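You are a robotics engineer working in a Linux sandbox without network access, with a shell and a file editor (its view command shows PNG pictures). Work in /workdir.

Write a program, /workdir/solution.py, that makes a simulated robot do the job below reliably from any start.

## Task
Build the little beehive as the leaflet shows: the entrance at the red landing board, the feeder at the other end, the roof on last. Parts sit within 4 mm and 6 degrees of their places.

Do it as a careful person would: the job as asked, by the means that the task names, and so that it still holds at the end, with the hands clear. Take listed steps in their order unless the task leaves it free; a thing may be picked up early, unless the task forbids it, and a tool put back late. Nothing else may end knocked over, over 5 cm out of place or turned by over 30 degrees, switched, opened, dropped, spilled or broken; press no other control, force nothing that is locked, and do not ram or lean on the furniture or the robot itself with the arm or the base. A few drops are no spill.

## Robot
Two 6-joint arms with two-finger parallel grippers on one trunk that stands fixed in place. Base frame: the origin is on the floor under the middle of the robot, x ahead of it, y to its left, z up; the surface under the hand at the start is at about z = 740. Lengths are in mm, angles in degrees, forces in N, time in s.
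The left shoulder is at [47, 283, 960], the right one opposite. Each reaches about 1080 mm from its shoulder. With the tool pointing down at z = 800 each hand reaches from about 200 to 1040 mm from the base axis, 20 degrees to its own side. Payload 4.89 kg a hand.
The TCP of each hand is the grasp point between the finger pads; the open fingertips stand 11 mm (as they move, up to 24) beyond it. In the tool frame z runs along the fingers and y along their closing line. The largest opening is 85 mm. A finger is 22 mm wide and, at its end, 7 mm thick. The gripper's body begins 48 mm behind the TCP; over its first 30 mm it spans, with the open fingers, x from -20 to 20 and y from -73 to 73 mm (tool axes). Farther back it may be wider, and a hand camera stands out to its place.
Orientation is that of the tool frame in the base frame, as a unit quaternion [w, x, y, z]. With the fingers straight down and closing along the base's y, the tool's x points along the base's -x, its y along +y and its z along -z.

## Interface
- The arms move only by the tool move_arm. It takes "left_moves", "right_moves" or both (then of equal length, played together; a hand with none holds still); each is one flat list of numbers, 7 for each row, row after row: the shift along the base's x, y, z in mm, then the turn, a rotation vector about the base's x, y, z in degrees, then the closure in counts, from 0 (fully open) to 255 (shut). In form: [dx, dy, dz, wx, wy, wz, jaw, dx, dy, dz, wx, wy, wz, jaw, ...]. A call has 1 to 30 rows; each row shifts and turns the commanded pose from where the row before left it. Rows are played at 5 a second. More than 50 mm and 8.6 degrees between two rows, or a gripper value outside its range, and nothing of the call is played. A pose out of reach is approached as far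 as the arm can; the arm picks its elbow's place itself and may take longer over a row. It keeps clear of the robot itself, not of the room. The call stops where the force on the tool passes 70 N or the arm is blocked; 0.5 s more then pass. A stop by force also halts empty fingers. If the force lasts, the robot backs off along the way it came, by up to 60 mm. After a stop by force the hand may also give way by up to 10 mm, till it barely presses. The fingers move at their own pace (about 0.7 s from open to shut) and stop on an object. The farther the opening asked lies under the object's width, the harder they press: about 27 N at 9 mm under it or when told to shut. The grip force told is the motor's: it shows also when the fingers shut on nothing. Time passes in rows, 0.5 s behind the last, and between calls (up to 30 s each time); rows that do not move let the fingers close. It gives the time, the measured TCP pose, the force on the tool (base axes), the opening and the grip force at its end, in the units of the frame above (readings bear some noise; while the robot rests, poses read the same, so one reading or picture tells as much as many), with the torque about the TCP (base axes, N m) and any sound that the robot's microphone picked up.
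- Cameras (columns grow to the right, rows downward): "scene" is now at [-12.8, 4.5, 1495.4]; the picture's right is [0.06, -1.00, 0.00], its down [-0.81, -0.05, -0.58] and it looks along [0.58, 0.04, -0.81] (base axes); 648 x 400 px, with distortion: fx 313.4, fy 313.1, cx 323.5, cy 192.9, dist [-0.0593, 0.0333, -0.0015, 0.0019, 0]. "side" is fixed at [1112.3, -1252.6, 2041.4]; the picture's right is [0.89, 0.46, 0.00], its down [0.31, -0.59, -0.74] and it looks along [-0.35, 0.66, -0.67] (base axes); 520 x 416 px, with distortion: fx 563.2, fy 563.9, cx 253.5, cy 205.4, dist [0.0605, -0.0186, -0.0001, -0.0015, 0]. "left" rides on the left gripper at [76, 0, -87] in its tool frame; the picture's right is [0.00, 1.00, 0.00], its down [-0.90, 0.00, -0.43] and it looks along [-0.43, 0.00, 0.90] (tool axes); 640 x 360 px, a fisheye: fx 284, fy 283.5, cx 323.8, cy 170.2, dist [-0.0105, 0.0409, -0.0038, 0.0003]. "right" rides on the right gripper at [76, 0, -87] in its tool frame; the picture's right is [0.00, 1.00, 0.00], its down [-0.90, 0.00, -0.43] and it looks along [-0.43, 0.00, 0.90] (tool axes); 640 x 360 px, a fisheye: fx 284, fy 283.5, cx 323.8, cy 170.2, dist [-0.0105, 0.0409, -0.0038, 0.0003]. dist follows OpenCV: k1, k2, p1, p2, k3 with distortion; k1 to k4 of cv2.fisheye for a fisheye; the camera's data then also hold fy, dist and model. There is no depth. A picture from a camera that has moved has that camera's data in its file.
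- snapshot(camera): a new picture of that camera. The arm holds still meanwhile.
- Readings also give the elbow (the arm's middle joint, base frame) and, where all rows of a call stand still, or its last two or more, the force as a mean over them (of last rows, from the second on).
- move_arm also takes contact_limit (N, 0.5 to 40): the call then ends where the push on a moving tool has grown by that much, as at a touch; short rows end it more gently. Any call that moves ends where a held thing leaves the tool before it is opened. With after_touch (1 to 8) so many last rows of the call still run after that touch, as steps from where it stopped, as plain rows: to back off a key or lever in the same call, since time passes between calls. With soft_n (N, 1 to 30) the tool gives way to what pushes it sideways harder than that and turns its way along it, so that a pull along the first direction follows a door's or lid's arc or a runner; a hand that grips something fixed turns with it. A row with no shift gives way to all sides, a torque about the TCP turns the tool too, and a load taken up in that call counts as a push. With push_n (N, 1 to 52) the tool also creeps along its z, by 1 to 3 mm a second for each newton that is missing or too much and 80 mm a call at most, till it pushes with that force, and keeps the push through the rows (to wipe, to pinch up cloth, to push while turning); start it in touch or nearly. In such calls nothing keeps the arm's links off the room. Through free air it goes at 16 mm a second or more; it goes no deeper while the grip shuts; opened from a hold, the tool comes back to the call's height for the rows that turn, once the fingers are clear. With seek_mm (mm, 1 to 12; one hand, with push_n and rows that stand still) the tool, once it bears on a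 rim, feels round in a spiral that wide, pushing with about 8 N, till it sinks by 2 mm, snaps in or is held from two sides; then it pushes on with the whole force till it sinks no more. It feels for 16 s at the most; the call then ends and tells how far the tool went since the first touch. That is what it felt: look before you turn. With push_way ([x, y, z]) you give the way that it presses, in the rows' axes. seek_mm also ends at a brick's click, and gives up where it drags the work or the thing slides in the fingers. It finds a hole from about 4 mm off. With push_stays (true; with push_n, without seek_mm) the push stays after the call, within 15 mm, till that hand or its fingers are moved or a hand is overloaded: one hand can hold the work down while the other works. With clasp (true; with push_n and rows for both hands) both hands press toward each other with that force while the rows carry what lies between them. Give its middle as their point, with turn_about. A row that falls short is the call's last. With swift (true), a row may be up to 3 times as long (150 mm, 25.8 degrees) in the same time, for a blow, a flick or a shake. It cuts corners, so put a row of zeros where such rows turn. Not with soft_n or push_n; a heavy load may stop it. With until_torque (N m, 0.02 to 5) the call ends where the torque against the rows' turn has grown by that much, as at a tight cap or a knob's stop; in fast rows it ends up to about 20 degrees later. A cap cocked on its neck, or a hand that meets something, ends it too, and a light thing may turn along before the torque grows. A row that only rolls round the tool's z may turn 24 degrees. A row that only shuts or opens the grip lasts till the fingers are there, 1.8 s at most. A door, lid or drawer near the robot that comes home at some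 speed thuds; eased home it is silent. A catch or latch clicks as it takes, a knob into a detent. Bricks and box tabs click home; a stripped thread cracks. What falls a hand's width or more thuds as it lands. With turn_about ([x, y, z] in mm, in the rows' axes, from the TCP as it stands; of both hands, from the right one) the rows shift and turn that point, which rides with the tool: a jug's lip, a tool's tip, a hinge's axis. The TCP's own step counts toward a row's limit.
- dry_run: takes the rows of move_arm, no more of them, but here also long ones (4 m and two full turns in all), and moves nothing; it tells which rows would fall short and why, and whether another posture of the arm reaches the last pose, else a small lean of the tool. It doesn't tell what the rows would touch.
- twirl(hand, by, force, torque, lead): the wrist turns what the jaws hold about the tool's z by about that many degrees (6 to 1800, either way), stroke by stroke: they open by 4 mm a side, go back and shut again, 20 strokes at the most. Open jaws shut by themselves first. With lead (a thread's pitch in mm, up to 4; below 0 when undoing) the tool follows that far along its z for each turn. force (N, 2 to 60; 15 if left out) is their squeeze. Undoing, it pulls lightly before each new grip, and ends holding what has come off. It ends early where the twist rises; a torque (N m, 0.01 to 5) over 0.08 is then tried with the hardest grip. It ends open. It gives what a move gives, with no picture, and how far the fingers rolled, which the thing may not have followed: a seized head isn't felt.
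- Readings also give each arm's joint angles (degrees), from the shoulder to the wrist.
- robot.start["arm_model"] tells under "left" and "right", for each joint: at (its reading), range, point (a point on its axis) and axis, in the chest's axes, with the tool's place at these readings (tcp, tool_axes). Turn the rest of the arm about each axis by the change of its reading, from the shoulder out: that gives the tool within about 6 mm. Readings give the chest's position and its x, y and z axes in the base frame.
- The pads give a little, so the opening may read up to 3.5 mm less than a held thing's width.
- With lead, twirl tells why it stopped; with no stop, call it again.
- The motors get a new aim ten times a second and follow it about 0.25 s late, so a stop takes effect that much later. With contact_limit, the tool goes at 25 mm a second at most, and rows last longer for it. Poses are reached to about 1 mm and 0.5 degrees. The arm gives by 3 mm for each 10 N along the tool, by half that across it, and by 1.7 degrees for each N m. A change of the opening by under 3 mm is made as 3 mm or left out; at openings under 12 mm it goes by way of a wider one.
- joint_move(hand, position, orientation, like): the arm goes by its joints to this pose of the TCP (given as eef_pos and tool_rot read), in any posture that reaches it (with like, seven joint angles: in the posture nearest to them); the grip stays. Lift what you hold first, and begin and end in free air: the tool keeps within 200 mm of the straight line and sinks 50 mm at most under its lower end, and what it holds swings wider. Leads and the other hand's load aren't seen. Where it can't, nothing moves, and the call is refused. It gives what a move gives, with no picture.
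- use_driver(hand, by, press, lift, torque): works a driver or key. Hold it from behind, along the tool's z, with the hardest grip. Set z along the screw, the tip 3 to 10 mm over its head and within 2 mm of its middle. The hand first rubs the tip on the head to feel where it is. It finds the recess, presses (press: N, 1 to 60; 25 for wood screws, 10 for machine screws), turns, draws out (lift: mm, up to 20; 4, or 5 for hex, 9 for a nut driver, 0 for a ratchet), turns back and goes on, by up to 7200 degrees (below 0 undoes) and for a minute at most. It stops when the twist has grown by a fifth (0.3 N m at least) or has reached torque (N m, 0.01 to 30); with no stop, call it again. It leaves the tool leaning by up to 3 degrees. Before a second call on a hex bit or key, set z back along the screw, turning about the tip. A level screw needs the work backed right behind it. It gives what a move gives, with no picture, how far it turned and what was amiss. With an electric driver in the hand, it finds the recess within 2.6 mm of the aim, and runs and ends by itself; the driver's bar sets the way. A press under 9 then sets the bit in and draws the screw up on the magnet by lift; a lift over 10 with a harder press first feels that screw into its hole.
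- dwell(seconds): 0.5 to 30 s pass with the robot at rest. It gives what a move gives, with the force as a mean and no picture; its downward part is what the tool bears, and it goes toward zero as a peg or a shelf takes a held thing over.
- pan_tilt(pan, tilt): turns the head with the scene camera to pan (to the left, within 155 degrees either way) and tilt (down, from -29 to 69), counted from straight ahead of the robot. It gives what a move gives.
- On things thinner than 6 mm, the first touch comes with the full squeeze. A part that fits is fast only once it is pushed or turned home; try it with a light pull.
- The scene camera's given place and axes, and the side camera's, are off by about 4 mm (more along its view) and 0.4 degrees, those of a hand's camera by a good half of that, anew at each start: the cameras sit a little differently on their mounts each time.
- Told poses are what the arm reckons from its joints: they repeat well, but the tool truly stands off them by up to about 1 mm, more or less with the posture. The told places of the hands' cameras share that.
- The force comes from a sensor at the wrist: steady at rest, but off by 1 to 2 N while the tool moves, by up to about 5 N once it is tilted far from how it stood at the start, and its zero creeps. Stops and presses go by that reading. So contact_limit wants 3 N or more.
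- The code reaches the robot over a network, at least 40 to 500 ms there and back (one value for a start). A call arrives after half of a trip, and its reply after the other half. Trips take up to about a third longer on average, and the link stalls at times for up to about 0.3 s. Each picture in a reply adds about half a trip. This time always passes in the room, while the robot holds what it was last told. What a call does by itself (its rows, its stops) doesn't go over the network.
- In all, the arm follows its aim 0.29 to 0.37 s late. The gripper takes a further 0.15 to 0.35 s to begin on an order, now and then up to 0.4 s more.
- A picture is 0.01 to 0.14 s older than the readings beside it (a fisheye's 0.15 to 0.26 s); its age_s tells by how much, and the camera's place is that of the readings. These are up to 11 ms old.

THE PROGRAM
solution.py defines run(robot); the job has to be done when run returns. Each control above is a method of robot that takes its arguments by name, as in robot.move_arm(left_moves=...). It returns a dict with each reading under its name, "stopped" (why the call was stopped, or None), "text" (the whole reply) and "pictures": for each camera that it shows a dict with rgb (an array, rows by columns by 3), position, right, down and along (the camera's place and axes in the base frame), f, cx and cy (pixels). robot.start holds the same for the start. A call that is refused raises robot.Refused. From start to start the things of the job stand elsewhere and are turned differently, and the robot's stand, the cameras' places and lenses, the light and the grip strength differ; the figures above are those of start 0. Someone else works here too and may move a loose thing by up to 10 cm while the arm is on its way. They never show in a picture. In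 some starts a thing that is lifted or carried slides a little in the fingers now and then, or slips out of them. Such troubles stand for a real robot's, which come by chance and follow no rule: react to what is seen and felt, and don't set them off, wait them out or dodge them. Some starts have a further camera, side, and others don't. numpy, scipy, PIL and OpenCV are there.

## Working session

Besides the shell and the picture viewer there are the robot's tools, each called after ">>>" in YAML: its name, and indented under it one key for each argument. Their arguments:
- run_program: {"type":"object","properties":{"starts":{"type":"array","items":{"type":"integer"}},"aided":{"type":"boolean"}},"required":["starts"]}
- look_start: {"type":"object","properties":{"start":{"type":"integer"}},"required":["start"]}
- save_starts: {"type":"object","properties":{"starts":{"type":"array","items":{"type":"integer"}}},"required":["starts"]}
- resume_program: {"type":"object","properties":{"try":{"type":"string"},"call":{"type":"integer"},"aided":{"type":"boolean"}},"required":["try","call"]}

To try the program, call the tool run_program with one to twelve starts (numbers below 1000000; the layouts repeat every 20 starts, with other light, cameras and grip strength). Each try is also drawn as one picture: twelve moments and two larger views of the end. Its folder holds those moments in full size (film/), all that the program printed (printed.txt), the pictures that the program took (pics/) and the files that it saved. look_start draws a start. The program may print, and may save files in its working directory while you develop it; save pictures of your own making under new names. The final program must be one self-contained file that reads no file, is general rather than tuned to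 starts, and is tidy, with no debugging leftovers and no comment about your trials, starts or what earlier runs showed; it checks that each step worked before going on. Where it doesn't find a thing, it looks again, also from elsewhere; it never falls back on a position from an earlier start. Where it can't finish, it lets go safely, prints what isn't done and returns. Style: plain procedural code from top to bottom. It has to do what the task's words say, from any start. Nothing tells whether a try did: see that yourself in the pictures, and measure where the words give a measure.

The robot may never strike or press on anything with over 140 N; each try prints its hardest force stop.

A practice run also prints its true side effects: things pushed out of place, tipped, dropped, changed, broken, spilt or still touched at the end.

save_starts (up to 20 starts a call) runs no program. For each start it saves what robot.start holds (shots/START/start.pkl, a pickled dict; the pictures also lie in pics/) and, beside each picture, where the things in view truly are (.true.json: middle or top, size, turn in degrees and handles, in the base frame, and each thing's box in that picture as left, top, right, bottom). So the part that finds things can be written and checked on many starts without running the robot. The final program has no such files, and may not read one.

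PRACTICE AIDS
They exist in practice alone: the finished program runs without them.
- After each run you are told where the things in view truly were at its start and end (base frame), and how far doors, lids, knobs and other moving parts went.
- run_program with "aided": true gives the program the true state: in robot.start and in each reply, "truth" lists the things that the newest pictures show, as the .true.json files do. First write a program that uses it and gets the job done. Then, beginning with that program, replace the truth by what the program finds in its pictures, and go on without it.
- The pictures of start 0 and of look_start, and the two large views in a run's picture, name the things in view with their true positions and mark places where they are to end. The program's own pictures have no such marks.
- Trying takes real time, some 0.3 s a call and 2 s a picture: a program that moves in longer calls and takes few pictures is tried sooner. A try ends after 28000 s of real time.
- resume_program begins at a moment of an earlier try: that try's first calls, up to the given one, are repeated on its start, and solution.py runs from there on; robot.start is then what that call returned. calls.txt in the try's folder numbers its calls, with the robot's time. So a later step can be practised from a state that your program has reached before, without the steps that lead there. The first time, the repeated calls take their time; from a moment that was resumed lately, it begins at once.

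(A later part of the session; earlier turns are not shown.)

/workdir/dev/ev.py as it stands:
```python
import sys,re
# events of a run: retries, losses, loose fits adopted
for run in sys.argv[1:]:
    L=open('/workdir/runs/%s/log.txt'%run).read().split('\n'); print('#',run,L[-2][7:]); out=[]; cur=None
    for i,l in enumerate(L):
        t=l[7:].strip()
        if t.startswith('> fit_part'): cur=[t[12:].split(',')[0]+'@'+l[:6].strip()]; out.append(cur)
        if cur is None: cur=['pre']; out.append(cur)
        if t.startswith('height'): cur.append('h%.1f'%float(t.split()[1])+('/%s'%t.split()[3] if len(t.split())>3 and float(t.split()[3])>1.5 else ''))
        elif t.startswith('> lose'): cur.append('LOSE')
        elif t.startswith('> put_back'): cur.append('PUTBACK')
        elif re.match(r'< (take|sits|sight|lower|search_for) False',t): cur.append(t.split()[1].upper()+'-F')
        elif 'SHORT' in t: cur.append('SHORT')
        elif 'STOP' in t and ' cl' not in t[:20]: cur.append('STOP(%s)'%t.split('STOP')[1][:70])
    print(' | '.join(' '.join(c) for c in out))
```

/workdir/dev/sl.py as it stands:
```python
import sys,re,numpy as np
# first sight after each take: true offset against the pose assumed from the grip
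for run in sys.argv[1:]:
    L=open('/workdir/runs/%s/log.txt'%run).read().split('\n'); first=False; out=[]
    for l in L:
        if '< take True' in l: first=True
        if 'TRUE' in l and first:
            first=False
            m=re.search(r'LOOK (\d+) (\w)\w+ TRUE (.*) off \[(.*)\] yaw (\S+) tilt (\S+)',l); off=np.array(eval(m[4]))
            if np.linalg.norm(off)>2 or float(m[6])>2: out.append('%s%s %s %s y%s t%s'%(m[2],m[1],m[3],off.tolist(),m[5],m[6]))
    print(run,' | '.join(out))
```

>>> run_program:
  starts: [41,42,43,44,45,46,47,48,49,51,53,55]
  aided: true

```text
start 41: the program ran to its end; ended at 1093 s after 471 calls; force stops 0; side effects: none; picture: runs/016_start41/film.png
truly, at the start (base frame, mm): grooved post middle [370.0, 80.0, 810.0], turned -90.0 degrees; grooved post middle [370.0, 22.0, 810.0], turned -90.0 degrees; grooved post middle [370.0, -36.0, 810.0], turned -90.0 degrees; grooved post middle [369.0, -94.0, 810.0], turned -91.0 degrees; notched side wall middle [652.0, 268.0, 803.0], turned -90.0 degrees; notched side wall middle [610.0, 268.0, 803.0], turned -90.0 degrees; plain end wall middle [568.0, 338.0, 803.0], turned -90.0 degrees; entrance wall middle [563.0, 198.0, 803.0], turned -90.0 degrees; entrance slide middle [403.0, -99.0, 759.0], turned -89.0 degrees; syrup feeder middle [602.0, -275.0, 799.0], turned -90.0 degrees; comb frame middle [602.0, -311.0, 800.0], turned -90.0 degrees; comb frame middle [602.0, -347.0, 800.0], turned -90.0 degrees; comb frame middle [602.0, -383.0, 800.0], turned -90.0 degrees; comb frame middle [602.0, -419.0, 800.0], turned -90.0 degrees; comb frame middle [602.0, -455.0, 800.0], turned -90.0 degrees; crown board middle [394.0, -401.0, 752.0],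 turned -93.0 degrees
truly, at the end (base frame, mm): grooved post middle [603.0, 78.0, 815.0], turned 0.0 degrees; grooved post middle [602.0, -159.0, 815.0], turned -89.0 degrees; grooved post middle [468.0, 78.0, 815.0], turned 91.0 degrees; grooved post middle [468.0, -159.0, 815.0], turned 179.0 degrees; notched side wall middle [468.0, -40.0, 819.0], turned -90.0 degrees; notched side wall middle [603.0, -40.0, 819.0], turned 90.0 degrees; plain end wall middle [535.0, 78.0, 819.0], turned 0.0 degrees; entrance wall middle [535.0, -164.0, 819.0], turned 0.0 degrees; entrance slide middle [535.0, -176.0, 787.0], turned 0.0 degrees; syrup feeder middle [537.0, 51.0, 827.0], turned 90.0 degrees; comb frame middle [534.0, -129.0, 828.0], turned -90.0 degrees; comb frame middle [535.0, -93.0, 828.0], turned -90.0 degrees; comb frame middle [535.0, -58.0, 828.0], turned -90.0 degrees; comb frame middle [535.0, -21.0, 828.0], turned -90.0 degrees; comb frame middle [535.0, 14.0, 828.0], turned -90.0 degrees; crown board middle [535.0, -41.0, 886.0], turned -90.0 degrees
The hive is built.

start 42: the program ran to its end; ended at 798 s after 346 calls; force stops 0; side effects: none; picture: runs/016_start42/film.png
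truly, at the start (base frame, mm): grooved post middle [320.0, 30.0, 810.0], turned -90.0 degrees; grooved post middle [320.0, -28.0, 810.0], turned -90.0 degrees; grooved post middle [320.0, -86.0, 810.0], turned -90.0 degrees; grooved post middle [320.0, -144.0, 810.0], turned -90.0 degrees; notched side wall middle [602.0, 218.0, 803.0], turned -90.0 degrees; notched side wall middle [560.0, 218.0, 803.0], turned -90.0 degrees; plain end wall middle [518.0, 288.0, 803.0], turned -90.0 degrees; entrance wall middle [513.0, 148.0, 803.0], turned -90.0 degrees; entrance slide middle [635.0, -254.0, 747.0], turned -11.0 degrees; syrup feeder middle [667.0, -406.0, 787.0], turned -167.0 degrees; comb frame middle [552.0, -361.0, 800.0], turned -90.0 degrees; comb frame middle [552.0, -397.0, 800.0], turned -90.0 degrees; comb frame middle [552.0, -433.0, 800.0], turned -90.0 degrees; comb frame middle [552.0, -469.0, 800.0], turned -90.0 degrees; comb frame middle [552.0, -505.0, 800.0], turned -90.0 degrees; crown board middle [348.0, -441.0, 752.0], turned -87.0 degrees
truly, at the end (base frame, mm): grooved post middle [552.0, -208.0, 816.0], turned -91.0 degrees; grooved post middle [552.0, 28.0, 815.0], turned 0.0 degrees; grooved post middle [417.0, 28.0, 815.0], turned 90.0 degrees; grooved post middle [418.0, -208.0, 816.0], turned 180.0 degrees; notched side wall middle [417.0, -89.0, 819.0], turned -90.0 degrees; notched side wall middle [551.0, -89.0, 819.0], turned -90.0 degrees; plain end wall middle [484.0, 29.0, 819.0], turned 0.0 degrees; entrance wall middle [484.0, -212.0, 819.0], turned 0.0 degrees; entrance slide middle [484.0, -224.0, 787.0], turned 0.0 degrees; syrup feeder middle [770.0, -383.0, 752.0], turned 13.0 degrees; comb frame middle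 [552.0, -361.0, 800.0], turned -90.0 degrees; comb frame middle [552.0, -397.0, 800.0], turned -90.0 degrees; comb frame middle [552.0, -433.0, 800.0], turned -90.0 degrees; comb frame middle [552.0, -469.0, 800.0], turned -90.0 degrees; comb frame middle [552.0, -505.0, 800.0], turned -90.0 degrees; crown board middle [348.0, -441.0, 752.0], turned -87.0 degrees
Not fitted: feeder, frame, frame, frame, frame, frame, crown board, cork, roof

start 43: the program ran to its end; ended at 1019 s after 444 calls; force stops 0; side effects: none; picture: runs/016_start43/film.png
truly, at the start (base frame, mm): grooved post middle [270.0, 130.0, 810.0], turned -90.0 degrees; grooved post middle [270.0, 72.0, 810.0], turned -90.0 degrees; grooved post middle [270.0, 14.0, 810.0], turned -90.0 degrees; grooved post middle [270.0, -44.0, 810.0], turned -90.0 degrees; notched side wall middle [552.0, 318.0, 803.0], turned -90.0 degrees; notched side wall middle [510.0, 318.0, 803.0], turned -90.0 degrees; plain end wall middle [468.0, 388.0, 803.0], turned -90.0 degrees; entrance wall middle [463.0, 248.0, 803.0], turned -90.0 degrees; entrance slide middle [270.0, -86.0, 781.0], turned 0.0 degrees; syrup feeder middle [502.0, -225.0, 799.0], turned -90.0 degrees; comb frame middle [502.0, -261.0, 800.0], turned -90.0 degrees; comb frame middle [502.0, -297.0, 800.0], turned -90.0 degrees; comb frame middle [502.0, -333.0, 800.0], turned -90.0 degrees; comb frame middle [502.0, -369.0, 800.0], turned -90.0 degrees; comb frame middle [502.0, -405.0, 800.0], turned -90.0 degrees; crown board middle [295.0, -348.0, 752.0], turned -93.0 degrees
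truly, at the end (base frame, mm): grooved post middle [368.0, -108.0, 815.0], turned 180.0 degrees; grooved post middle [368.0, 128.0, 815.0], turned 90.0 degrees; grooved post middle [502.0, -108.0, 815.0], turned -90.0 degrees; grooved post middle [503.0, 128.0, 815.0], turned 0.0 degrees; notched side wall middle [369.0, 10.0, 819.0], turned -90.0 degrees; notched side wall middle [503.0, 11.0, 819.0], turned -90.0 degrees; plain end wall middle [435.0, 128.0, 819.0], turned 0.0 degrees; entrance wall middle [436.0, -113.0, 819.0], turned 0.0 degrees; entrance slide middle [436.0, -124.0, 787.0], turned 0.0 degrees; syrup feeder middle [435.0, 101.0, 827.0], turned 90.0 degrees; comb frame middle [436.0, -80.0, 828.0], turned -90.0 degrees; comb frame middle [436.0, -44.0, 828.0], turned -89.0 degrees; comb frame middle [436.0, -8.0, 828.0], turned -90.0 degrees; comb frame middle [436.0, 29.0, 828.0], turned -90.0 degrees; comb frame middle [435.0, 65.0, 828.0], turned -89.0 degrees; crown board middle [436.0, 10.0, 886.0], turned -90.0 degrees
The hive is built.

start 44: the program ran to its end; ended at 991 s after 428 calls; force stops 0; side effects: none; picture: runs/016_start44/film.png
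truly, at the start (base frame, mm): grooved post middle [470.0, 130.0, 810.0], turned -90.0 degrees; grooved post middle [470.0, 72.0, 810.0], turned -90.0 degrees; grooved post middle [470.0, 14.0, 810.0], turned -90.0 degrees; grooved post middle [470.0, -44.0, 810.0], turned -90.0 degrees; notched side wall middle [752.0, 318.0, 803.0], turned -90.0 degrees; notched side wall middle [710.0, 318.0, 803.0], turned -90.0 degrees; plain end wall middle [668.0, 388.0, 803.0], turned -90.0 degrees; entrance wall middle [663.0, 248.0, 803.0], turned -90.0 degrees; entrance slide middle [470.0, -86.0, 781.0], turned 0.0 degrees; syrup feeder middle [702.0, -225.0, 799.0], turned -90.0 degrees; comb frame middle [702.0, -261.0, 800.0], turned -90.0 degrees; comb frame middle [702.0, -297.0, 800.0], turned -90.0 degrees; comb frame middle [702.0, -333.0, 800.0], turned -90.0 degrees; comb frame middle [702.0, -369.0, 800.0], turned -90.0 degrees; comb frame middle [702.0, -405.0, 800.0], turned -90.0 degrees; crown board middle [507.0, -315.0, 752.0], turned -95.0 degrees
truly, at the end (base frame, mm): grooved post middle [702.0, -108.0, 815.0], turned -90.0 degrees; grooved post middle [568.0, 128.0, 815.0], turned 90.0 degrees; grooved post middle [702.0, 128.0, 815.0], turned 0.0 degrees; grooved post middle [568.0, -108.0, 815.0], turned 179.0 degrees; notched side wall middle [568.0, 10.0, 819.0], turned -90.0 degrees; notched side wall middle [703.0, 10.0, 819.0], turned 90.0 degrees; plain end wall middle [635.0, 128.0, 819.0], turned 0.0 degrees; entrance wall middle [635.0, -113.0, 819.0], turned 0.0 degrees; entrance slide middle [635.0, -125.0, 787.0], turned 0.0 degrees; syrup feeder middle [636.0, 101.0, 827.0], turned 90.0 degrees; comb frame middle [635.0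, -79.0, 828.0], turned -90.0 degrees; comb frame middle [635.0, -43.0, 828.0], turned -90.0 degrees; comb frame middle [636.0, -7.0, 828.0], turned -90.0 degrees; comb frame middle [636.0, 29.0, 828.0], turned -90.0 degrees; comb frame middle [636.0, 65.0, 828.0], turned -90.0 degrees; crown board middle [635.0, 11.0, 886.0], turned -90.0 degrees
The hive is built.

start 45: the program ran to its end; ended at 979 s after 424 calls; force stops 0; side effects: none; picture: runs/016_start45/film.png
truly, at the start (base frame, mm): grooved post middle [370.0, 130.0, 810.0], turned -90.0 degrees; grooved post middle [370.0, 72.0, 810.0], turned -90.0 degrees; grooved post middle [370.0, 14.0, 810.0], turned -90.0 degrees; grooved post middle [370.0, -44.0, 810.0], turned -90.0 degrees; notched side wall middle [652.0, 318.0, 803.0], turned -90.0 degrees; notched side wall middle [610.0, 318.0, 803.0], turned -90.0 degrees; plain end wall middle [568.0, 388.0, 803.0], turned -90.0 degrees; entrance wall middle [563.0, 248.0, 803.0], turned -90.0 degrees; entrance slide middle [370.0, -86.0, 781.0], turned 0.0 degrees; syrup feeder middle [602.0, -225.0, 799.0], turned -90.0 degrees; comb frame middle [602.0, -261.0, 800.0], turned -90.0 degrees; comb frame middle [602.0, -297.0, 800.0], turned -90.0 degrees; comb frame middle [602.0, -333.0, 800.0], turned -90.0 degrees; comb frame middle [602.0, -369.0, 800.0], turned -90.0 degrees; comb frame middle [602.0, -405.0, 800.0], turned -90.0 degrees; crown board middle [406.0, -321.0, 752.0], turned -95.0 degrees
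truly, at the end (base frame, mm): grooved post middle [602.0, 128.0, 815.0], turned 0.0 degrees; grooved post middle [602.0, -108.0, 815.0], turned -90.0 degrees; grooved post middle [468.0, 128.0, 816.0], turned 90.0 degrees; grooved post middle [468.0, -108.0, 815.0], turned 179.0 degrees; notched side wall middle [468.0, 10.0, 819.0], turned -90.0 degrees; notched side wall middle [602.0, 11.0, 819.0], turned 90.0 degrees; plain end wall middle [535.0, 128.0, 819.0], turned 0.0 degrees; entrance wall middle [535.0, -113.0, 819.0], turned 0.0 degrees; entrance slide middle [535.0, -124.0, 787.0], turned 0.0 degrees; syrup feeder middle [535.0, 101.0, 827.0], turned 90.0 degrees; comb frame middle [535.0, 65.0, 828.0], turned -90.0 degrees; comb frame middle [536.0, -43.0, 828.0], turned -90.0 degrees; comb frame middle [536.0, -7.0, 828.0], turned -90.0 degrees; comb frame middle [535.0, 29.0, 828.0], turned -90.0 degrees; comb frame middle [536.0, -79.0, 828.0], turned -90.0 degrees; crown board middle [536.0, 11.0, 886.0], turned -90.0 degrees
The hive is built.

start 46: the program ran to its end; ended at 984 s after 427 calls; force stops 0; side effects: none; picture: runs/016_start46/film.png
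truly, at the start (base frame, mm): grooved post middle [320.0, 130.0, 810.0], turned -90.0 degrees; grooved post middle [320.0, 72.0, 810.0], turned -90.0 degrees; grooved post middle [320.0, 14.0, 810.0], turned -90.0 degrees; grooved post middle [320.0, -44.0, 810.0], turned -90.0 degrees; notched side wall middle [602.0, 318.0, 803.0], turned -90.0 degrees; notched side wall middle [560.0, 318.0, 803.0], turned -90.0 degrees; plain end wall middle [518.0, 388.0, 803.0], turned -90.0 degrees; entrance wall middle [513.0, 248.0, 803.0], turned -90.0 degrees; entrance slide middle [320.0, -86.0, 781.0], turned 0.0 degrees; syrup feeder middle [552.0, -225.0, 799.0], turned -90.0 degrees; comb frame middle [552.0, -261.0, 800.0], turned -90.0 degrees; comb frame middle [552.0, -297.0, 800.0], turned -90.0 degrees; comb frame middle [552.0, -333.0, 800.0], turned -90.0 degrees; comb frame middle [552.0, -369.0, 800.0], turned -90.0 degrees; comb frame middle [552.0, -405.0, 800.0], turned -90.0 degrees; crown board middle [355.0, -329.0, 752.0], turned -84.0 degrees
truly, at the end (base frame, mm): grooved post middle [418.0, -109.0, 815.0], turned 179.0 degrees; grooved post middle [418.0, 128.0, 815.0], turned 92.0 degrees; grooved post middle [552.0, -109.0, 815.0], turned -90.0 degrees; grooved post middle [552.0, 128.0, 815.0], turned 1.0 degrees; notched side wall middle [419.0, 10.0, 819.0], turned 90.0 degrees; notched side wall middle [553.0, 9.0, 819.0], turned 90.0 degrees; plain end wall middle [485.0, 128.0, 819.0], turned 0.0 degrees; entrance wall middle [485.0, -114.0, 819.0], turned 0.0 degrees; entrance slide middle [485.0, -125.0, 787.0], turned 0.0 degrees; syrup feeder middle [487.0, 100.0, 827.0], turned 90.0 degrees; comb frame middle [485.0, -80.0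, 828.0], turned -90.0 degrees; comb frame middle [486.0, 28.0, 828.0], turned -90.0 degrees; comb frame middle [486.0, -44.0, 828.0], turned -90.0 degrees; comb frame middle [486.0, -8.0, 828.0], turned -90.0 degrees; comb frame middle [486.0, 64.0, 828.0], turned -90.0 degrees; crown board middle [485.0, 9.0, 886.0], turned -90.0 degrees
The hive is built.

start 47: the program ran to its end; ended at 980 s after 435 calls; force stops 0; side effects: none; picture: runs/016_start47/film.png
truly, at the start (base frame, mm): grooved post middle [320.0, 30.0, 810.0], turned -90.0 degrees; grooved post middle [320.0, -28.0, 810.0], turned -90.0 degrees; grooved post middle [320.0, -86.0, 810.0], turned -90.0 degrees; grooved post middle [320.0, -144.0, 810.0], turned -90.0 degrees; notched side wall middle [602.0, 218.0, 803.0], turned -90.0 degrees; notched side wall middle [560.0, 218.0, 803.0], turned -90.0 degrees; plain end wall middle [518.0, 288.0, 803.0], turned -90.0 degrees; entrance wall middle [513.0, 148.0, 803.0], turned -90.0 degrees; entrance slide middle [320.0, -186.0, 781.0], turned 0.0 degrees; syrup feeder middle [552.0, -325.0, 799.0], turned -90.0 degrees; comb frame middle [552.0, -361.0, 800.0], turned -90.0 degrees; comb frame middle [552.0, -397.0, 800.0], turned -90.0 degrees; comb frame middle [552.0, -433.0, 800.0], turned -90.0 degrees; comb frame middle [552.0, -469.0, 800.0], turned -90.0 degrees; comb frame middle [552.0, -505.0, 800.0], turned -90.0 degrees; crown board middle [346.0, -427.0, 752.0], turned -87.0 degrees
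truly, at the end (base frame, mm): grooved post middle [418.0, -208.0, 815.0], turned 180.0 degrees; grooved post middle [418.0, 27.0, 815.0], turned 90.0 degrees; grooved post middle [552.0, 28.0, 815.0], turned 0.0 degrees; grooved post middle [552.0, -208.0, 815.0], turned -89.0 degrees; notched side wall middle [419.0, -90.0, 819.0], turned -90.0 degrees; notched side wall middle [552.0, -90.0, 819.0], turned -90.0 degrees; plain end wall middle [485.0, 28.0, 819.0], turned 0.0 degrees; entrance wall middle [485.0, -212.0, 819.0], turned 0.0 degrees; entrance slide middle [485.0, -224.0, 787.0], turned 0.0 degrees; syrup feeder middle [485.0, 0.0, 827.0], turned 90.0 degrees; comb frame middle [486.0, -180.0, 828.0], turned -90.0 degrees; comb frame middle [485.0, -108.0, 828.0], turned -90.0 degrees; comb frame middle [486.0, -144.0, 828.0], turned -90.0 degrees; comb frame middle [486.0, -72.0, 828.0], turned -90.0 degrees; comb frame middle [485.0, -36.0, 828.0], turned -90.0 degrees; crown board middle [486.0, -90.0, 886.0], turned -90.0 degrees
The hive is built.

start 48: the program ran to its end; ended at 1025 s after 425 calls; force stops 0; side effects: none; picture: runs/016_start48/film.png
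truly, at the start (base frame, mm): grooved post middle [270.0, 130.0, 810.0], turned -90.0 degrees; grooved post middle [270.0, 72.0, 810.0], turned -90.0 degrees; grooved post middle [270.0, 14.0, 810.0], turned -90.0 degrees; grooved post middle [270.0, -44.0, 810.0], turned -90.0 degrees; notched side wall middle [552.0, 318.0, 803.0], turned -90.0 degrees; notched side wall middle [510.0, 318.0, 803.0], turned -90.0 degrees; plain end wall middle [468.0, 388.0, 803.0], turned -90.0 degrees; entrance wall middle [463.0, 248.0, 803.0], turned -90.0 degrees; entrance slide middle [270.0, -86.0, 781.0], turned 0.0 degrees; syrup feeder middle [502.0, -225.0, 799.0], turned -90.0 degrees; comb frame middle [502.0, -261.0, 800.0], turned -90.0 degrees; comb frame middle [502.0, -297.0, 800.0], turned -90.0 degrees; comb frame middle [502.0, -333.0, 800.0], turned -90.0 degrees; comb frame middle [502.0, -369.0, 800.0], turned -90.0 degrees; comb frame middle [502.0, -405.0, 800.0], turned -90.0 degrees; crown board middle [310.0, -351.0, 752.0], turned -98.0 degrees
truly, at the end (base frame, mm): grooved post middle [368.0, -109.0, 815.0], turned 179.0 degrees; grooved post middle [369.0, 128.0, 815.0], turned 91.0 degrees; grooved post middle [503.0, -109.0, 815.0], turned -90.0 degrees; grooved post middle [503.0, 127.0, 815.0], turned 0.0 degrees; notched side wall middle [369.0, 10.0, 819.0], turned -90.0 degrees; notched side wall middle [503.0, 10.0, 819.0], turned -90.0 degrees; plain end wall middle [436.0, 127.0, 819.0], turned 0.0 degrees; entrance wall middle [435.0, -114.0, 819.0], turned 0.0 degrees; entrance slide middle [436.0, -125.0, 787.0], turned 0.0 degrees; syrup feeder middle [436.0, 100.0, 827.0], turned 90.0 degrees; comb frame middle [436.0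, -80.0, 828.0], turned -90.0 degrees; comb frame middle [436.0, -44.0, 828.0], turned -90.0 degrees; comb frame middle [436.0, -8.0, 828.0], turned -90.0 degrees; comb frame middle [436.0, 28.0, 828.0], turned -90.0 degrees; comb frame middle [437.0, 64.0, 828.0], turned -90.0 degrees; crown board middle [435.0, 10.0, 886.0], turned -90.0 degrees
The hive is built.

start 49: the program ran to its end; ended at 1181 s after 481 calls; force stops 0; side effects: none; picture: runs/016_start49/film.png
truly, at the start (base frame, mm): grooved post middle [470.0, 130.0, 810.0], turned -90.0 degrees; grooved post middle [470.0, 72.0, 810.0], turned -90.0 degrees; grooved post middle [470.0, 14.0, 810.0], turned -90.0 degrees; grooved post middle [470.0, -44.0, 810.0], turned -90.0 degrees; notched side wall middle [752.0, 318.0, 803.0], turned -90.0 degrees; notched side wall middle [710.0, 318.0, 803.0], turned -90.0 degrees; plain end wall middle [668.0, 388.0, 803.0], turned -90.0 degrees; entrance wall middle [663.0, 248.0, 803.0], turned -90.0 degrees; entrance slide middle [499.0, 203.0, 747.0], turned 143.0 degrees; syrup feeder middle [702.0, -225.0, 799.0], turned -90.0 degrees; comb frame middle [702.0, -261.0, 800.0], turned -90.0 degrees; comb frame middle [702.0, -297.0, 800.0], turned -90.0 degrees; comb frame middle [702.0, -333.0, 800.0], turned -90.0 degrees; comb frame middle [702.0, -369.0, 800.0], turned -90.0 degrees; comb frame middle [702.0, -405.0, 800.0], turned -90.0 degrees; crown board middle [531.0, -383.0, 752.0], turned -91.0 degrees
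truly, at the end (base frame, mm): grooved post middle [568.0, -108.0, 815.0], turned 179.0 degrees; grooved post middle [569.0, 128.0, 815.0], turned 90.0 degrees; grooved post middle [703.0, 128.0, 815.0], turned 0.0 degrees; grooved post middle [702.0, -108.0, 815.0], turned -89.0 degrees; notched side wall middle [569.0, 10.0, 819.0], turned 90.0 degrees; notched side wall middle [703.0, 11.0, 819.0], turned 90.0 degrees; plain end wall middle [636.0, 128.0, 819.0], turned 0.0 degrees; entrance wall middle [636.0, -113.0, 819.0], turned 0.0 degrees; entrance slide middle [636.0, -125.0, 787.0], turned 0.0 degrees; syrup feeder middle [635.0, 101.0, 827.0], turned 90.0 degrees; comb frame middle [635.0, -80.0, 828.0], turned -90.0 degrees; comb frame middle [636.0, -44.0, 828.0], turned -90.0 degrees; comb frame middle [636.0, -7.0, 828.0], turned -90.0 degrees; comb frame middle [636.0, 29.0, 828.0], turned -90.0 degrees; comb frame middle [635.0, 65.0, 828.0], turned -90.0 degrees; crown board middle [635.0, 11.0, 886.0], turned -90.0 degrees
The hive is built.

start 51: the program ran to its end; ended at 1445 s after 595 calls; force stops 0; side effects: none; picture: runs/016_start51/film.png
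truly, at the start (base frame, mm): grooved post middle [270.0, 230.0, 810.0], turned -90.0 degrees; grooved post middle [270.0, 172.0, 810.0], turned -90.0 degrees; grooved post middle [270.0, 114.0, 810.0], turned -90.0 degrees; grooved post middle [270.0, 56.0, 810.0], turned -90.0 degrees; notched side wall middle [552.0, 418.0, 803.0], turned -90.0 degrees; notched side wall middle [510.0, 418.0, 803.0], turned -90.0 degrees; plain end wall middle [468.0, 488.0, 803.0], turned -90.0 degrees; entrance wall middle [463.0, 348.0, 803.0], turned -90.0 degrees; entrance slide middle [591.0, 128.0, 747.0], turned -178.0 degrees; syrup feeder middle [502.0, -125.0, 799.0], turned -90.0 degrees; comb frame middle [502.0, -161.0, 800.0], turned -90.0 degrees; comb frame middle [502.0, -197.0, 800.0], turned -90.0 degrees; comb frame middle [502.0, -233.0, 800.0], turned -90.0 degrees; comb frame middle [502.0, -269.0, 800.0], turned -90.0 degrees; comb frame middle [502.0, -305.0, 800.0], turned -90.0 degrees; crown board middle [300.0, -245.0, 752.0], turned -84.0 degrees
truly, at the end (base frame, mm): grooved post middle [368.0, -8.0, 815.0], turned -180.0 degrees; grooved post middle [368.0, 228.0, 815.0], turned 90.0 degrees; grooved post middle [502.0, -8.0, 815.0], turned -91.0 degrees; grooved post middle [502.0, 228.0, 815.0], turned 0.0 degrees; notched side wall middle [369.0, 111.0, 819.0], turned -90.0 degrees; notched side wall middle [503.0, 111.0, 819.0], turned -90.0 degrees; plain end wall middle [435.0, 228.0, 819.0], turned 0.0 degrees; entrance wall middle [435.0, -13.0, 819.0], turned 0.0 degrees; entrance slide middle [434.0, -25.0, 787.0], turned 0.0 degrees; syrup feeder middle [436.0, 201.0, 827.0], turned 90.0 degrees; comb frame middle [435.0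, 20.0, 828.0], turned -90.0 degrees; comb frame middle [436.0, 129.0, 828.0], turned -90.0 degrees; comb frame middle [436.0, 165.0, 828.0], turned -90.0 degrees; comb frame middle [435.0, 57.0, 828.0], turned -90.0 degrees; comb frame middle [435.0, 93.0, 828.0], turned -90.0 degrees; crown board middle [436.0, 110.0, 886.0], turned 90.0 degrees
The hive is built.

start 53: the program ran to its end; ended at 1018 s after 449 calls; force stops 0; side effects: none; picture: runs/016_start53/film.png
truly, at the start (base frame, mm): grooved post middle [270.0, 230.0, 810.0], turned -90.0 degrees; grooved post middle [270.0, 172.0, 810.0], turned -90.0 degrees; grooved post middle [270.0, 114.0, 810.0], turned -90.0 degrees; grooved post middle [270.0, 56.0, 810.0], turned -90.0 degrees; notched side wall middle [552.0, 418.0, 803.0], turned -90.0 degrees; notched side wall middle [510.0, 418.0, 803.0], turned -90.0 degrees; plain end wall middle [468.0, 488.0, 803.0], turned -90.0 degrees; entrance wall middle [463.0, 348.0, 803.0], turned -90.0 degrees; entrance slide middle [270.0, 14.0, 781.0], turned 0.0 degrees; syrup feeder middle [502.0, -125.0, 799.0], turned -90.0 degrees; comb frame middle [502.0, -161.0, 800.0], turned -90.0 degrees; comb frame middle [502.0, -197.0, 800.0], turned -90.0 degrees; comb frame middle [502.0, -233.0, 800.0], turned -90.0 degrees; comb frame middle [502.0, -269.0, 800.0], turned -90.0 degrees; comb frame middle [502.0, -305.0, 800.0], turned -90.0 degrees; crown board middle [315.0, -225.0, 752.0], turned -87.0 degrees
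truly, at the end (base frame, mm): grooved post middle [368.0, -8.0, 815.0], turned -179.0 degrees; grooved post middle [368.0, 227.0, 815.0], turned 90.0 degrees; grooved post middle [502.0, 228.0, 815.0], turned 1.0 degrees; grooved post middle [502.0, -8.0, 815.0], turned -92.0 degrees; notched side wall middle [368.0, 110.0, 819.0], turned 90.0 degrees; notched side wall middle [502.0, 110.0, 819.0], turned -90.0 degrees; plain end wall middle [434.0, 227.0, 819.0], turned 0.0 degrees; entrance wall middle [435.0, -12.0, 819.0], turned 0.0 degrees; entrance slide middle [435.0, -24.0, 787.0], turned 0.0 degrees; syrup feeder middle [434.0, 200.0, 827.0], turned 91.0 degrees; comb frame middle [435.0, 20.0, 828.0], turned -90.0 degrees; comb frame middle [435.0, 56.0, 828.0], turned -90.0 degrees; comb frame middle [435.0, 92.0, 828.0], turned -90.0 degrees; comb frame middle [435.0, 128.0, 828.0], turned -90.0 degrees; comb frame middle [434.0, 164.0, 828.0], turned -90.0 degrees; crown board middle [435.0, 110.0, 886.0], turned -90.0 degrees
The hive is built.

start 55: the program ran to its end; ended at 937 s after 423 calls; force stops 0; side effects: none; picture: runs/016_start55/film.png
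truly, at the start (base frame, mm): grooved post middle [470.0, 130.0, 810.0], turned -90.0 degrees; grooved post middle [470.0, 72.0, 810.0], turned -90.0 degrees; grooved post middle [470.0, 14.0, 810.0], turned -90.0 degrees; grooved post middle [470.0, -44.0, 810.0], turned -90.0 degrees; notched side wall middle [752.0, 318.0, 803.0], turned -90.0 degrees; notched side wall middle [710.0, 318.0, 803.0], turned -90.0 degrees; plain end wall middle [668.0, 388.0, 803.0], turned -90.0 degrees; entrance wall middle [663.0, 248.0, 803.0], turned -90.0 degrees; entrance slide middle [470.0, -86.0, 781.0], turned 0.0 degrees; syrup feeder middle [702.0, -225.0, 799.0], turned -90.0 degrees; comb frame middle [702.0, -261.0, 800.0], turned -90.0 degrees; comb frame middle [702.0, -297.0, 800.0], turned -90.0 degrees; comb frame middle [702.0, -333.0, 800.0], turned -90.0 degrees; comb frame middle [702.0, -369.0, 800.0], turned -90.0 degrees; comb frame middle [702.0, -405.0, 800.0], turned -90.0 degrees; crown board middle [498.0, -363.0, 752.0], turned -92.0 degrees
truly, at the end (base frame, mm): grooved post middle [702.0, 128.0, 816.0], turned 0.0 degrees; grooved post middle [702.0, -109.0, 815.0], turned -90.0 degrees; grooved post middle [568.0, 128.0, 815.0], turned 90.0 degrees; grooved post middle [568.0, -109.0, 816.0], turned 179.0 degrees; notched side wall middle [569.0, 10.0, 819.0], turned -90.0 degrees; notched side wall middle [703.0, 11.0, 819.0], turned -90.0 degrees; plain end wall middle [635.0, 128.0, 819.0], turned 0.0 degrees; entrance wall middle [635.0, -113.0, 819.0], turned 0.0 degrees; entrance slide middle [635.0, -125.0, 787.0], turned 0.0 degrees; syrup feeder middle [635.0, 101.0, 827.0], turned 90.0 degrees; comb frame middle [635.0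, -79.0, 828.0], turned -89.0 degrees; comb frame middle [636.0, -44.0, 828.0], turned -90.0 degrees; comb frame middle [636.0, -7.0, 828.0], turned -90.0 degrees; comb frame middle [636.0, 29.0, 828.0], turned -90.0 degrees; comb frame middle [635.0, 65.0, 828.0], turned -90.0 degrees; crown board middle [636.0, 9.0, 886.0], turned -90.0 degrees
The hive is built.
```

```bash
cd /workdir; python dev/ev.py $(cd runs; ls -d 016_*) | python -c "
import sys,re
for l in sys.stdin:
    if l[0]=='#': print(l.strip()); continue
    print('   ',' | '.join(c for c in l.strip().split(' | ') if len(re.findall(r' h-?\d',c))!=2 or re.search('[A-Z/]',c)))
"; python dev/sl.py 016_start41 2>/dev/null | head -5
```

```text
# 016_start41  END real 1153 cpu 94
    pre | post@180.1 h13.2 h13.2 h6.2 h-0.3 | post@244.3 h15.3 h6.7 h-0.5 | side wall@351.7 h9.8 h8.8 h100.2 h-1.1
# 016_start42  END real 855 cpu 66
    pre | side wall@325.1 h10.2 h3.8 h100.3 h-0.5 | feeder@627.0 STOP( row 7 (right hand): the held thing left the tool; the commanded pose ) LOWER-F LOSE SEARCH_FOR-F SEARCH_FOR-F
# 016_start43  END real 1096 cpu 93
    pre | post@84.0 h13.4 h13.1 h15.5 h5.5 h-0.1
# 016_start44  END real 1069 cpu 91
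    pre
# 016_start45  END real 1094 cpu 90
    pre
# 016_start46  END real 1029 cpu 91
    pre
# 016_start47  END real 1055 cpu 92
    pre
# 016_start48  END real 1066 cpu 91
    pre
# 016_start49  END real 1213 cpu 97
    pre | post@193.7 h13.2 h5.5 h-0.6 | side wall@350.9 h9.4 h3.4 h99.6 h-1.0 | cork@1019.6 LOSE TAKE-F h4.6 h1.3
# 016_start51  END real 1400 cpu 112
    pre | side wall@341.0 h23.2 h23.4 h23.4 h9.2 h3.4 h100.0 h-0.8 | crown board@977.6 STOP( row 4 (right hand): the held thing left the tool; the commanded pose ) LOWER-F LOSE LOSE TAKE-F h-0.0 h-1.1 | roof@1177.9 STOP( row 6 (left hand): the held thing left the tool; the commanded pose i) LOWER-F LOSE STOP( row 6 (left hand): the held thing left the tool; the commanded pose i) LOWER-F LOSE h20.5 h0.7
# 016_start53  END real 1085 cpu 96
    pre | roof@901.4 LOSE TAKE-F h20.5 h0.1
# 016_start55  END real 1028 cpu 90
    pre
016_start41 r73 entrance slide [0.2, 1.9, -0.6] y0.2 t1 | r113 crown board [-0.4, 0.2, -52.3] y90.2 t0 | l120 crown board [-0.8, 0.9, -71.3] y-179.5 t0
```

View /workdir/runs/016_start42/film.png

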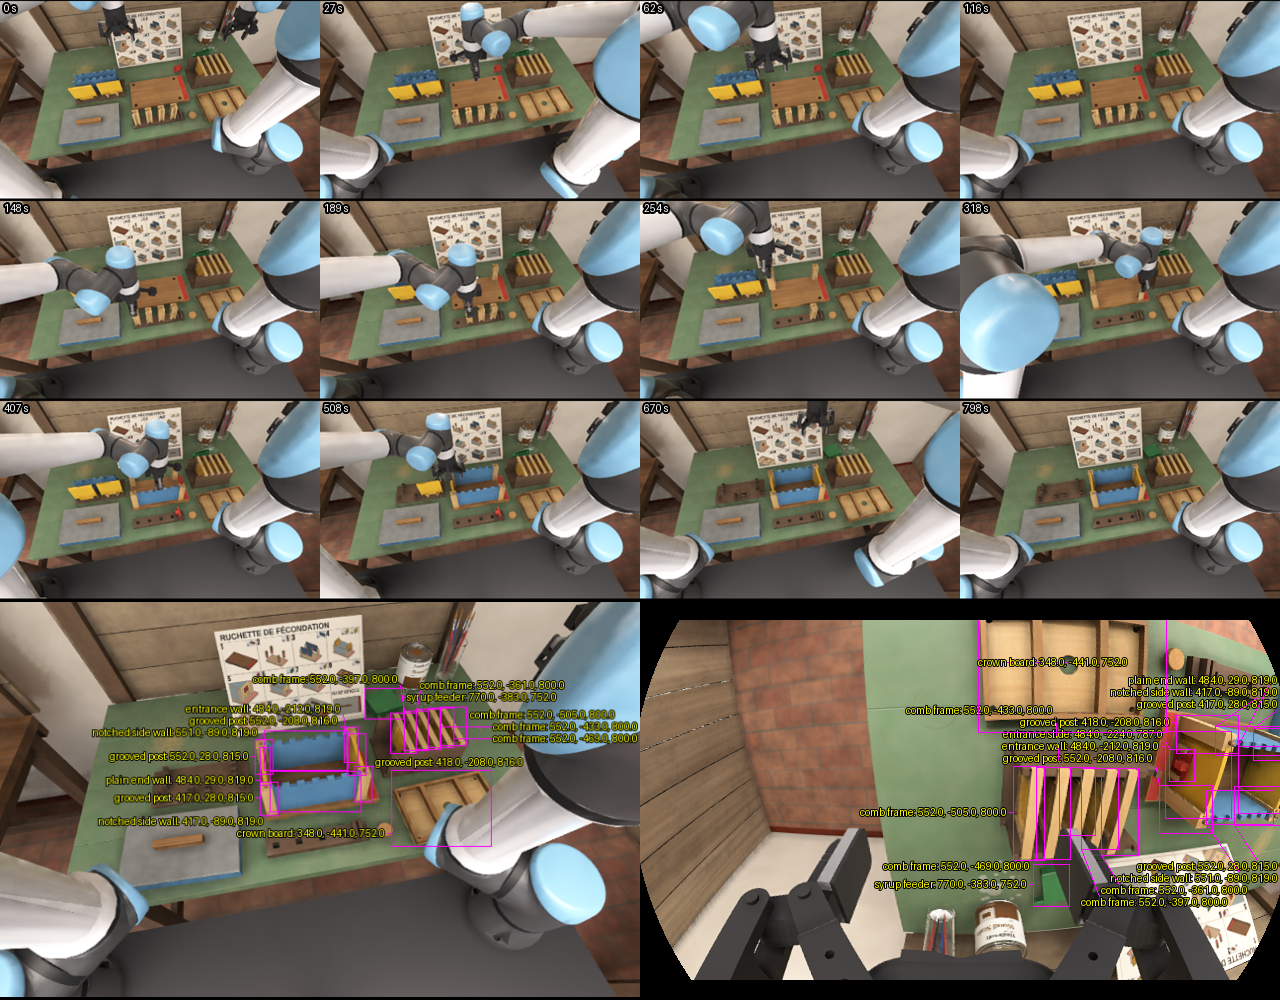

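```bash
cd /workdir; grep -n "fit_part (feeder" -A32 runs/016_start42/log.txt | cut -c1-260; echo; grep -n "held thing left" -B3 runs/016_start51/log.txt runs/013_start1[356]/log.txt | grep -v "> \|< " | cut -c1-220
```

```text
710: 627.0  > fit_part (feeder, [-90.0, 0.0, 15.5, 0.0, 0.0, 90.0])
711- 627.0   > choose 
712- 627.0   < choose (right, feeder[666.6, -406.2, 739.2, 0.1, 0.1, -76.5]m0.45, grip[0.0, 10.5, 94.2, 180.0, 0.0, -0.0], [-90.0, 0.0, 15.5, 0.0, 0.0, -90.0])
713- 627.0   > take (right, feeder[666.6, -406.2, 739.2, 0.1, 0.1, -76.5]m0.45, grip[0.0, 10.5, 94.2, 180.0, 0.0, -0.0])
714- 632.6    . 261 r 16  [676.4, -404.3, 878.0] err [-0.3, -0.3, -0.5] [0.2, -0.1, -0.1] F [0.2, 0.2, 0.0] [-0.04, 0.0, 0.0] w 85.1 0.0 
715- 632.6    LOOK 71 right 
716- 632.6    fit feeder  d [-0.55, -0.12, -0.03, 0.01, -0.04, -0.12] sup 0.69 n 182 [666.3, -405.7, 739.2, 0.1, 0.1, -76.7]
717- 635.3    . 263 r 4  [676.4, -404.3, 878.1] err [0.0, 0.0, 0.1] [-0.0, -0.0, -0.0] F [0.3, 0.2, -0.1] [-0.04, 0.02, 0.01] w 8.7 0.0 
718- 636.8    . 264 r 4  [676.7, -403.3, 861.6] err [0.2, 0.2, 0.2] [-0.2, -0.0, 0.1] F [0.0, 0.3, 0.3] [-0.06, -0.02, 0.0] w 8.7 0.0 
719- 640.0    . 265 r 12 cl6 [676.7, -403.2, 832.9] err [0.2, 0.2, -0.5] [-0.2, -0.0, 0.1] F [0.6, 0.7, 0.3] [-0.09, 0.08, 0.0] w 8.7 0.0 
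720- 642.0    . 266 r 4  [676.6, -403.3, 832.8] err [-0.1, -0.1, -0.1] [0.4, -0.0, 0.0] F [0.2, 0.3, 0.1] [-0.06, 0.03, -0.01] w 2.8 25.0 
721- 644.0    . 267 r 6  [676.7, -403.5, 858.4] err [0.1, -0.2, 0.6] [-0.0, -0.0, -0.0] F [0.3, 0.2, -1.0] [-0.03, 0.02, -0.04] w 2.8 25.0 
722- 644.0   < take True feeder[0.2, 10.5, 93.7, 180.0, 0.0, -0.0]m0.69
723- 644.0   > deliver (feeder[0.2, 10.5, 93.7, 180.0, 0.0, -0.0]m0.69, floor[484.1, -89.4, 764.1, 0.0, -0.0, -90.0], [-90.0, 0.0, 15.5, 0.0, 0.0, -90.0])
724- 644.0    > lower (feeder[0.2, 10.5, 93.7, 180.0, 0.0, -0.0]m0.69, floor[484.1, -89.4, 764.1, 0.0, -0.0, -90.0], [-90.0, 0.0, 15.5, 0.0, 0.0, -90.0])
725- 646.1     . 268 r 25  [671.8, -394.1, 1006.8] err [187.6, -384.2, 0.1] [0.4, -0.3, 100.7] F [0.8, 0.2, -0.2] [-0.01, 0.09, -0.01] w 0.0 24.0 STOP row 7 (right hand): the held thing left the tool; the commanded pose is now the measured one heard: thud, thu
726- 646.1     > sight (feeder[0.2, 10.5, 93.7, 180.0, 0.0, -0.0]m0.69, floor[484.1, -89.4, 764.1, 0.0, -0.0, -90.0])
727- 646.1      LOOK 72 right TRUE comb frame off [-109.4, -1.1, -160.1] yaw -10.7 tilt 0
728- 646.1      best floor  1 d [0.5, 1.4, -0.0, -0.0, 0.0, -0.2] sup 0.53
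729- 646.1      best floor  1 d [0.7, 2.4, 0.0, -0.0, 0.0, -0.5] sup 0.54
730- 646.1     < sight True
731- 646.1    < lower False
732- 646.1    > lose (feeder[0.2, 10.5, 93.7, 180.0, 0.0, -0.0]m0.69)
733- 646.1     > search_for (feeder, [661.3, -395.6, 913.1, -0.0, 0.4, -79.3])
734- 650.2      . 270 r 14  [661.1, -395.0, 1060.9] err [-0.2, 0.6, 0.8] [0.2, -0.0, 0.0] F [0.3, 0.6, 0.0] [-0.08, 0.03, -0.02] w 85.1 0.0 
735- 650.2      LOOK 73 right 
736- 654.5      . 272 r 16  [661.0, -395.6, 1059.2] err [-0.3, -0.0, -0.9] [0.2, 0.0, 0.1] F [0.2, -0.1, -0.3] [0.01, 0.03, 0.0] w 85.1 0.0 
737- 654.5      LOOK 74 right 
738- 658.7      . 274 r 16  [660.9, -395.6, 1060.5] err [-0.4, -0.0, 0.4] [0.3, 0.1, 0.1] F [0.6, 0.0, -0.2] [0.0, 0.08, 0.0] w 85.1 0.0 
739- 658.7      LOOK 75 right 
740- 658.7      > find 
741- 658.7      < find ()
742- 663.4      . 276 r 16  [375.4, -429.8, 1074.2] err [-0.0, 0.1, 0.1] [0.0, -0.1, -0.5] F [0.6, 0.6, 0.2] [-0.08, 0.05, 0.0] w 85.1 0.0 

runs/016_start51/log.txt:1132: 998.1     . 408 r 20  [305.5, -296.8, 893.3] err [-129.9, -356.1, -54.9] [-0.2, -0.5, 5.3] F [0.3, 1.0, -0.5] [-0.14, 0.05, 0.01] w 0.0 33.0 STOP row 4 (right hand): the held thing left the
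--
runs/016_start51/log.txt-1332-1209.2    . 490 l 4  [317.6, 462.9, 825.3] err [-0.4, -0.3, -0.5] [-0.1, 0.2, 0.3] F [-1.0, -1.2, 0.5] [0.19, -0.17, -0.01] w 34.0 0.0 
runs/016_start51/log.txt-1333-1212.1    . 491 l 10 cl6 [318.4, 463.0, 804.6] err [0.3, -0.1, 1.8] [-0.1, -0.2, 0.3] F [-0.8, -1.4, 0.4] [0.2, -0.15, 0.0] w 34.0 0.0 
runs/016_start51/log.txt-1334-1214.2    . 492 l 4  [318.3, 462.9, 804.6] err [-0.1, -0.1, 0.0] [-0.0, 0.2, -0.5] F [-4.0, -2.9, 5.9] [-0.01, -0.24, -0.03] w 20.0 40.0 
runs/016_start51/log.txt:1335:1216.4    . 493 l 6  [318.8, 463.0, 829.3] err [0.5, 0.1, -0.3] [0.0, -0.2, 0.0] F [-1.2, -1.3, 0.0] [0.19, -0.19, -0.02] w 0.0 30.0 STOP row 6 (left hand): the held thing left the tool; the
--
runs/016_start51/log.txt-1405-1307.4    . 534 l 7  [315.0, 472.5, 821.8] err [0.3, 0.8, -0.4] [0.1, -0.0, 0.1] F [-1.4, -0.1, 1.6] [0.09, -0.21, 0.04] w 33.7 0.0 
runs/016_start51/log.txt-1406-1310.0    . 535 l 9 cl6 [314.4, 466.5, 805.5] err [-0.4, -0.5, 0.6] [0.1, -0.0, 0.1] F [-1.4, 0.1, 1.9] [0.07, -0.2, 0.04] w 33.7 0.0 
runs/016_start51/log.txt-1407-1312.3    . 536 l 4  [314.4, 466.5, 805.4] err [0.0, 0.0, -0.1] [0.0, -0.0, -0.2] F [-3.3, -2.2, 8.3] [0.35, -0.05, -0.03] w 20.0 40.0 
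runs/016_start51/log.txt:1408:1314.0    . 537 l 6  [315.1, 466.8, 829.8] err [0.7, 0.3, -0.6] [-0.0, 0.0, 0.2] F [-1.3, -0.1, 1.3] [0.06, -0.2, 0.03] w 0.0 32.0 STOP row 6 (left hand): the held thing left the tool; the c
--
runs/013_start13/log.txt:321: 345.0     . 139 l 30  [509.7, 418.6, 982.2] err [6.2, 279.3, -31.5] [-0.1, -0.4, 163.5] F [0.4, -0.2, -0.1] [0.04, 0.08, -0.02] w 0.0 29.0 STOP row 5 (left hand): the held thing left the too
--
runs/013_start13/log.txt:953: 991.8     . 409 l 16  [436.6, 118.9, 998.8] err [0.9, 3.5, 11.2] [5.1, 0.6, -0.8] F [0.5, -0.2, -0.5] [0.0, 0.11, -0.03] w 0.0 30.0 STOP row 16 (left hand): the held thing left the tool; the
--
runs/013_start15/log.txt:282: 306.0     . 123 l 30  [751.3, 316.4, 1003.8] err [180.0, 302.0, -9.5] [-0.5, 0.2, 177.1] F [0.3, 0.1, 0.1] [-0.02, 0.05, -0.01] w 0.0 33.0 STOP row 5 (left hand): the held thing left the too
--
runs/013_start16/log.txt:511: 498.7     . 220 r 30  [601.0, -214.0, 874.5] err [62.5, -287.2, -123.5] [-0.3, 0.9, 170.3] F [-0.2, 0.2, -0.4] [-0.02, -0.02, -0.01] w 0.0 24.0 STOP row 1 (right hand): the held thing left t
--
runs/013_start16/log.txt:779: 723.1     . 327 r 17  [600.5, -326.9, 1002.5] err [65.4, -283.5, -0.3] [-0.1, 0.2, 0.2] F [0.1, 0.3, -0.1] [-0.02, 0.02, 0.0] w 0.0 25.0 STOP row 6 (right hand): the held thing left the tool
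--
runs/013_start16/log.txt:857: 791.2     . 360 r 17  [399.4, -381.1, 866.7] err [-136.0, -339.9, -74.4] [0.0, -0.1, -3.9] F [-0.5, -0.4, -0.8] [0.05, -0.07, -0.01] w 0.0 24.0 STOP row 3 (right hand): the held thing left t
```

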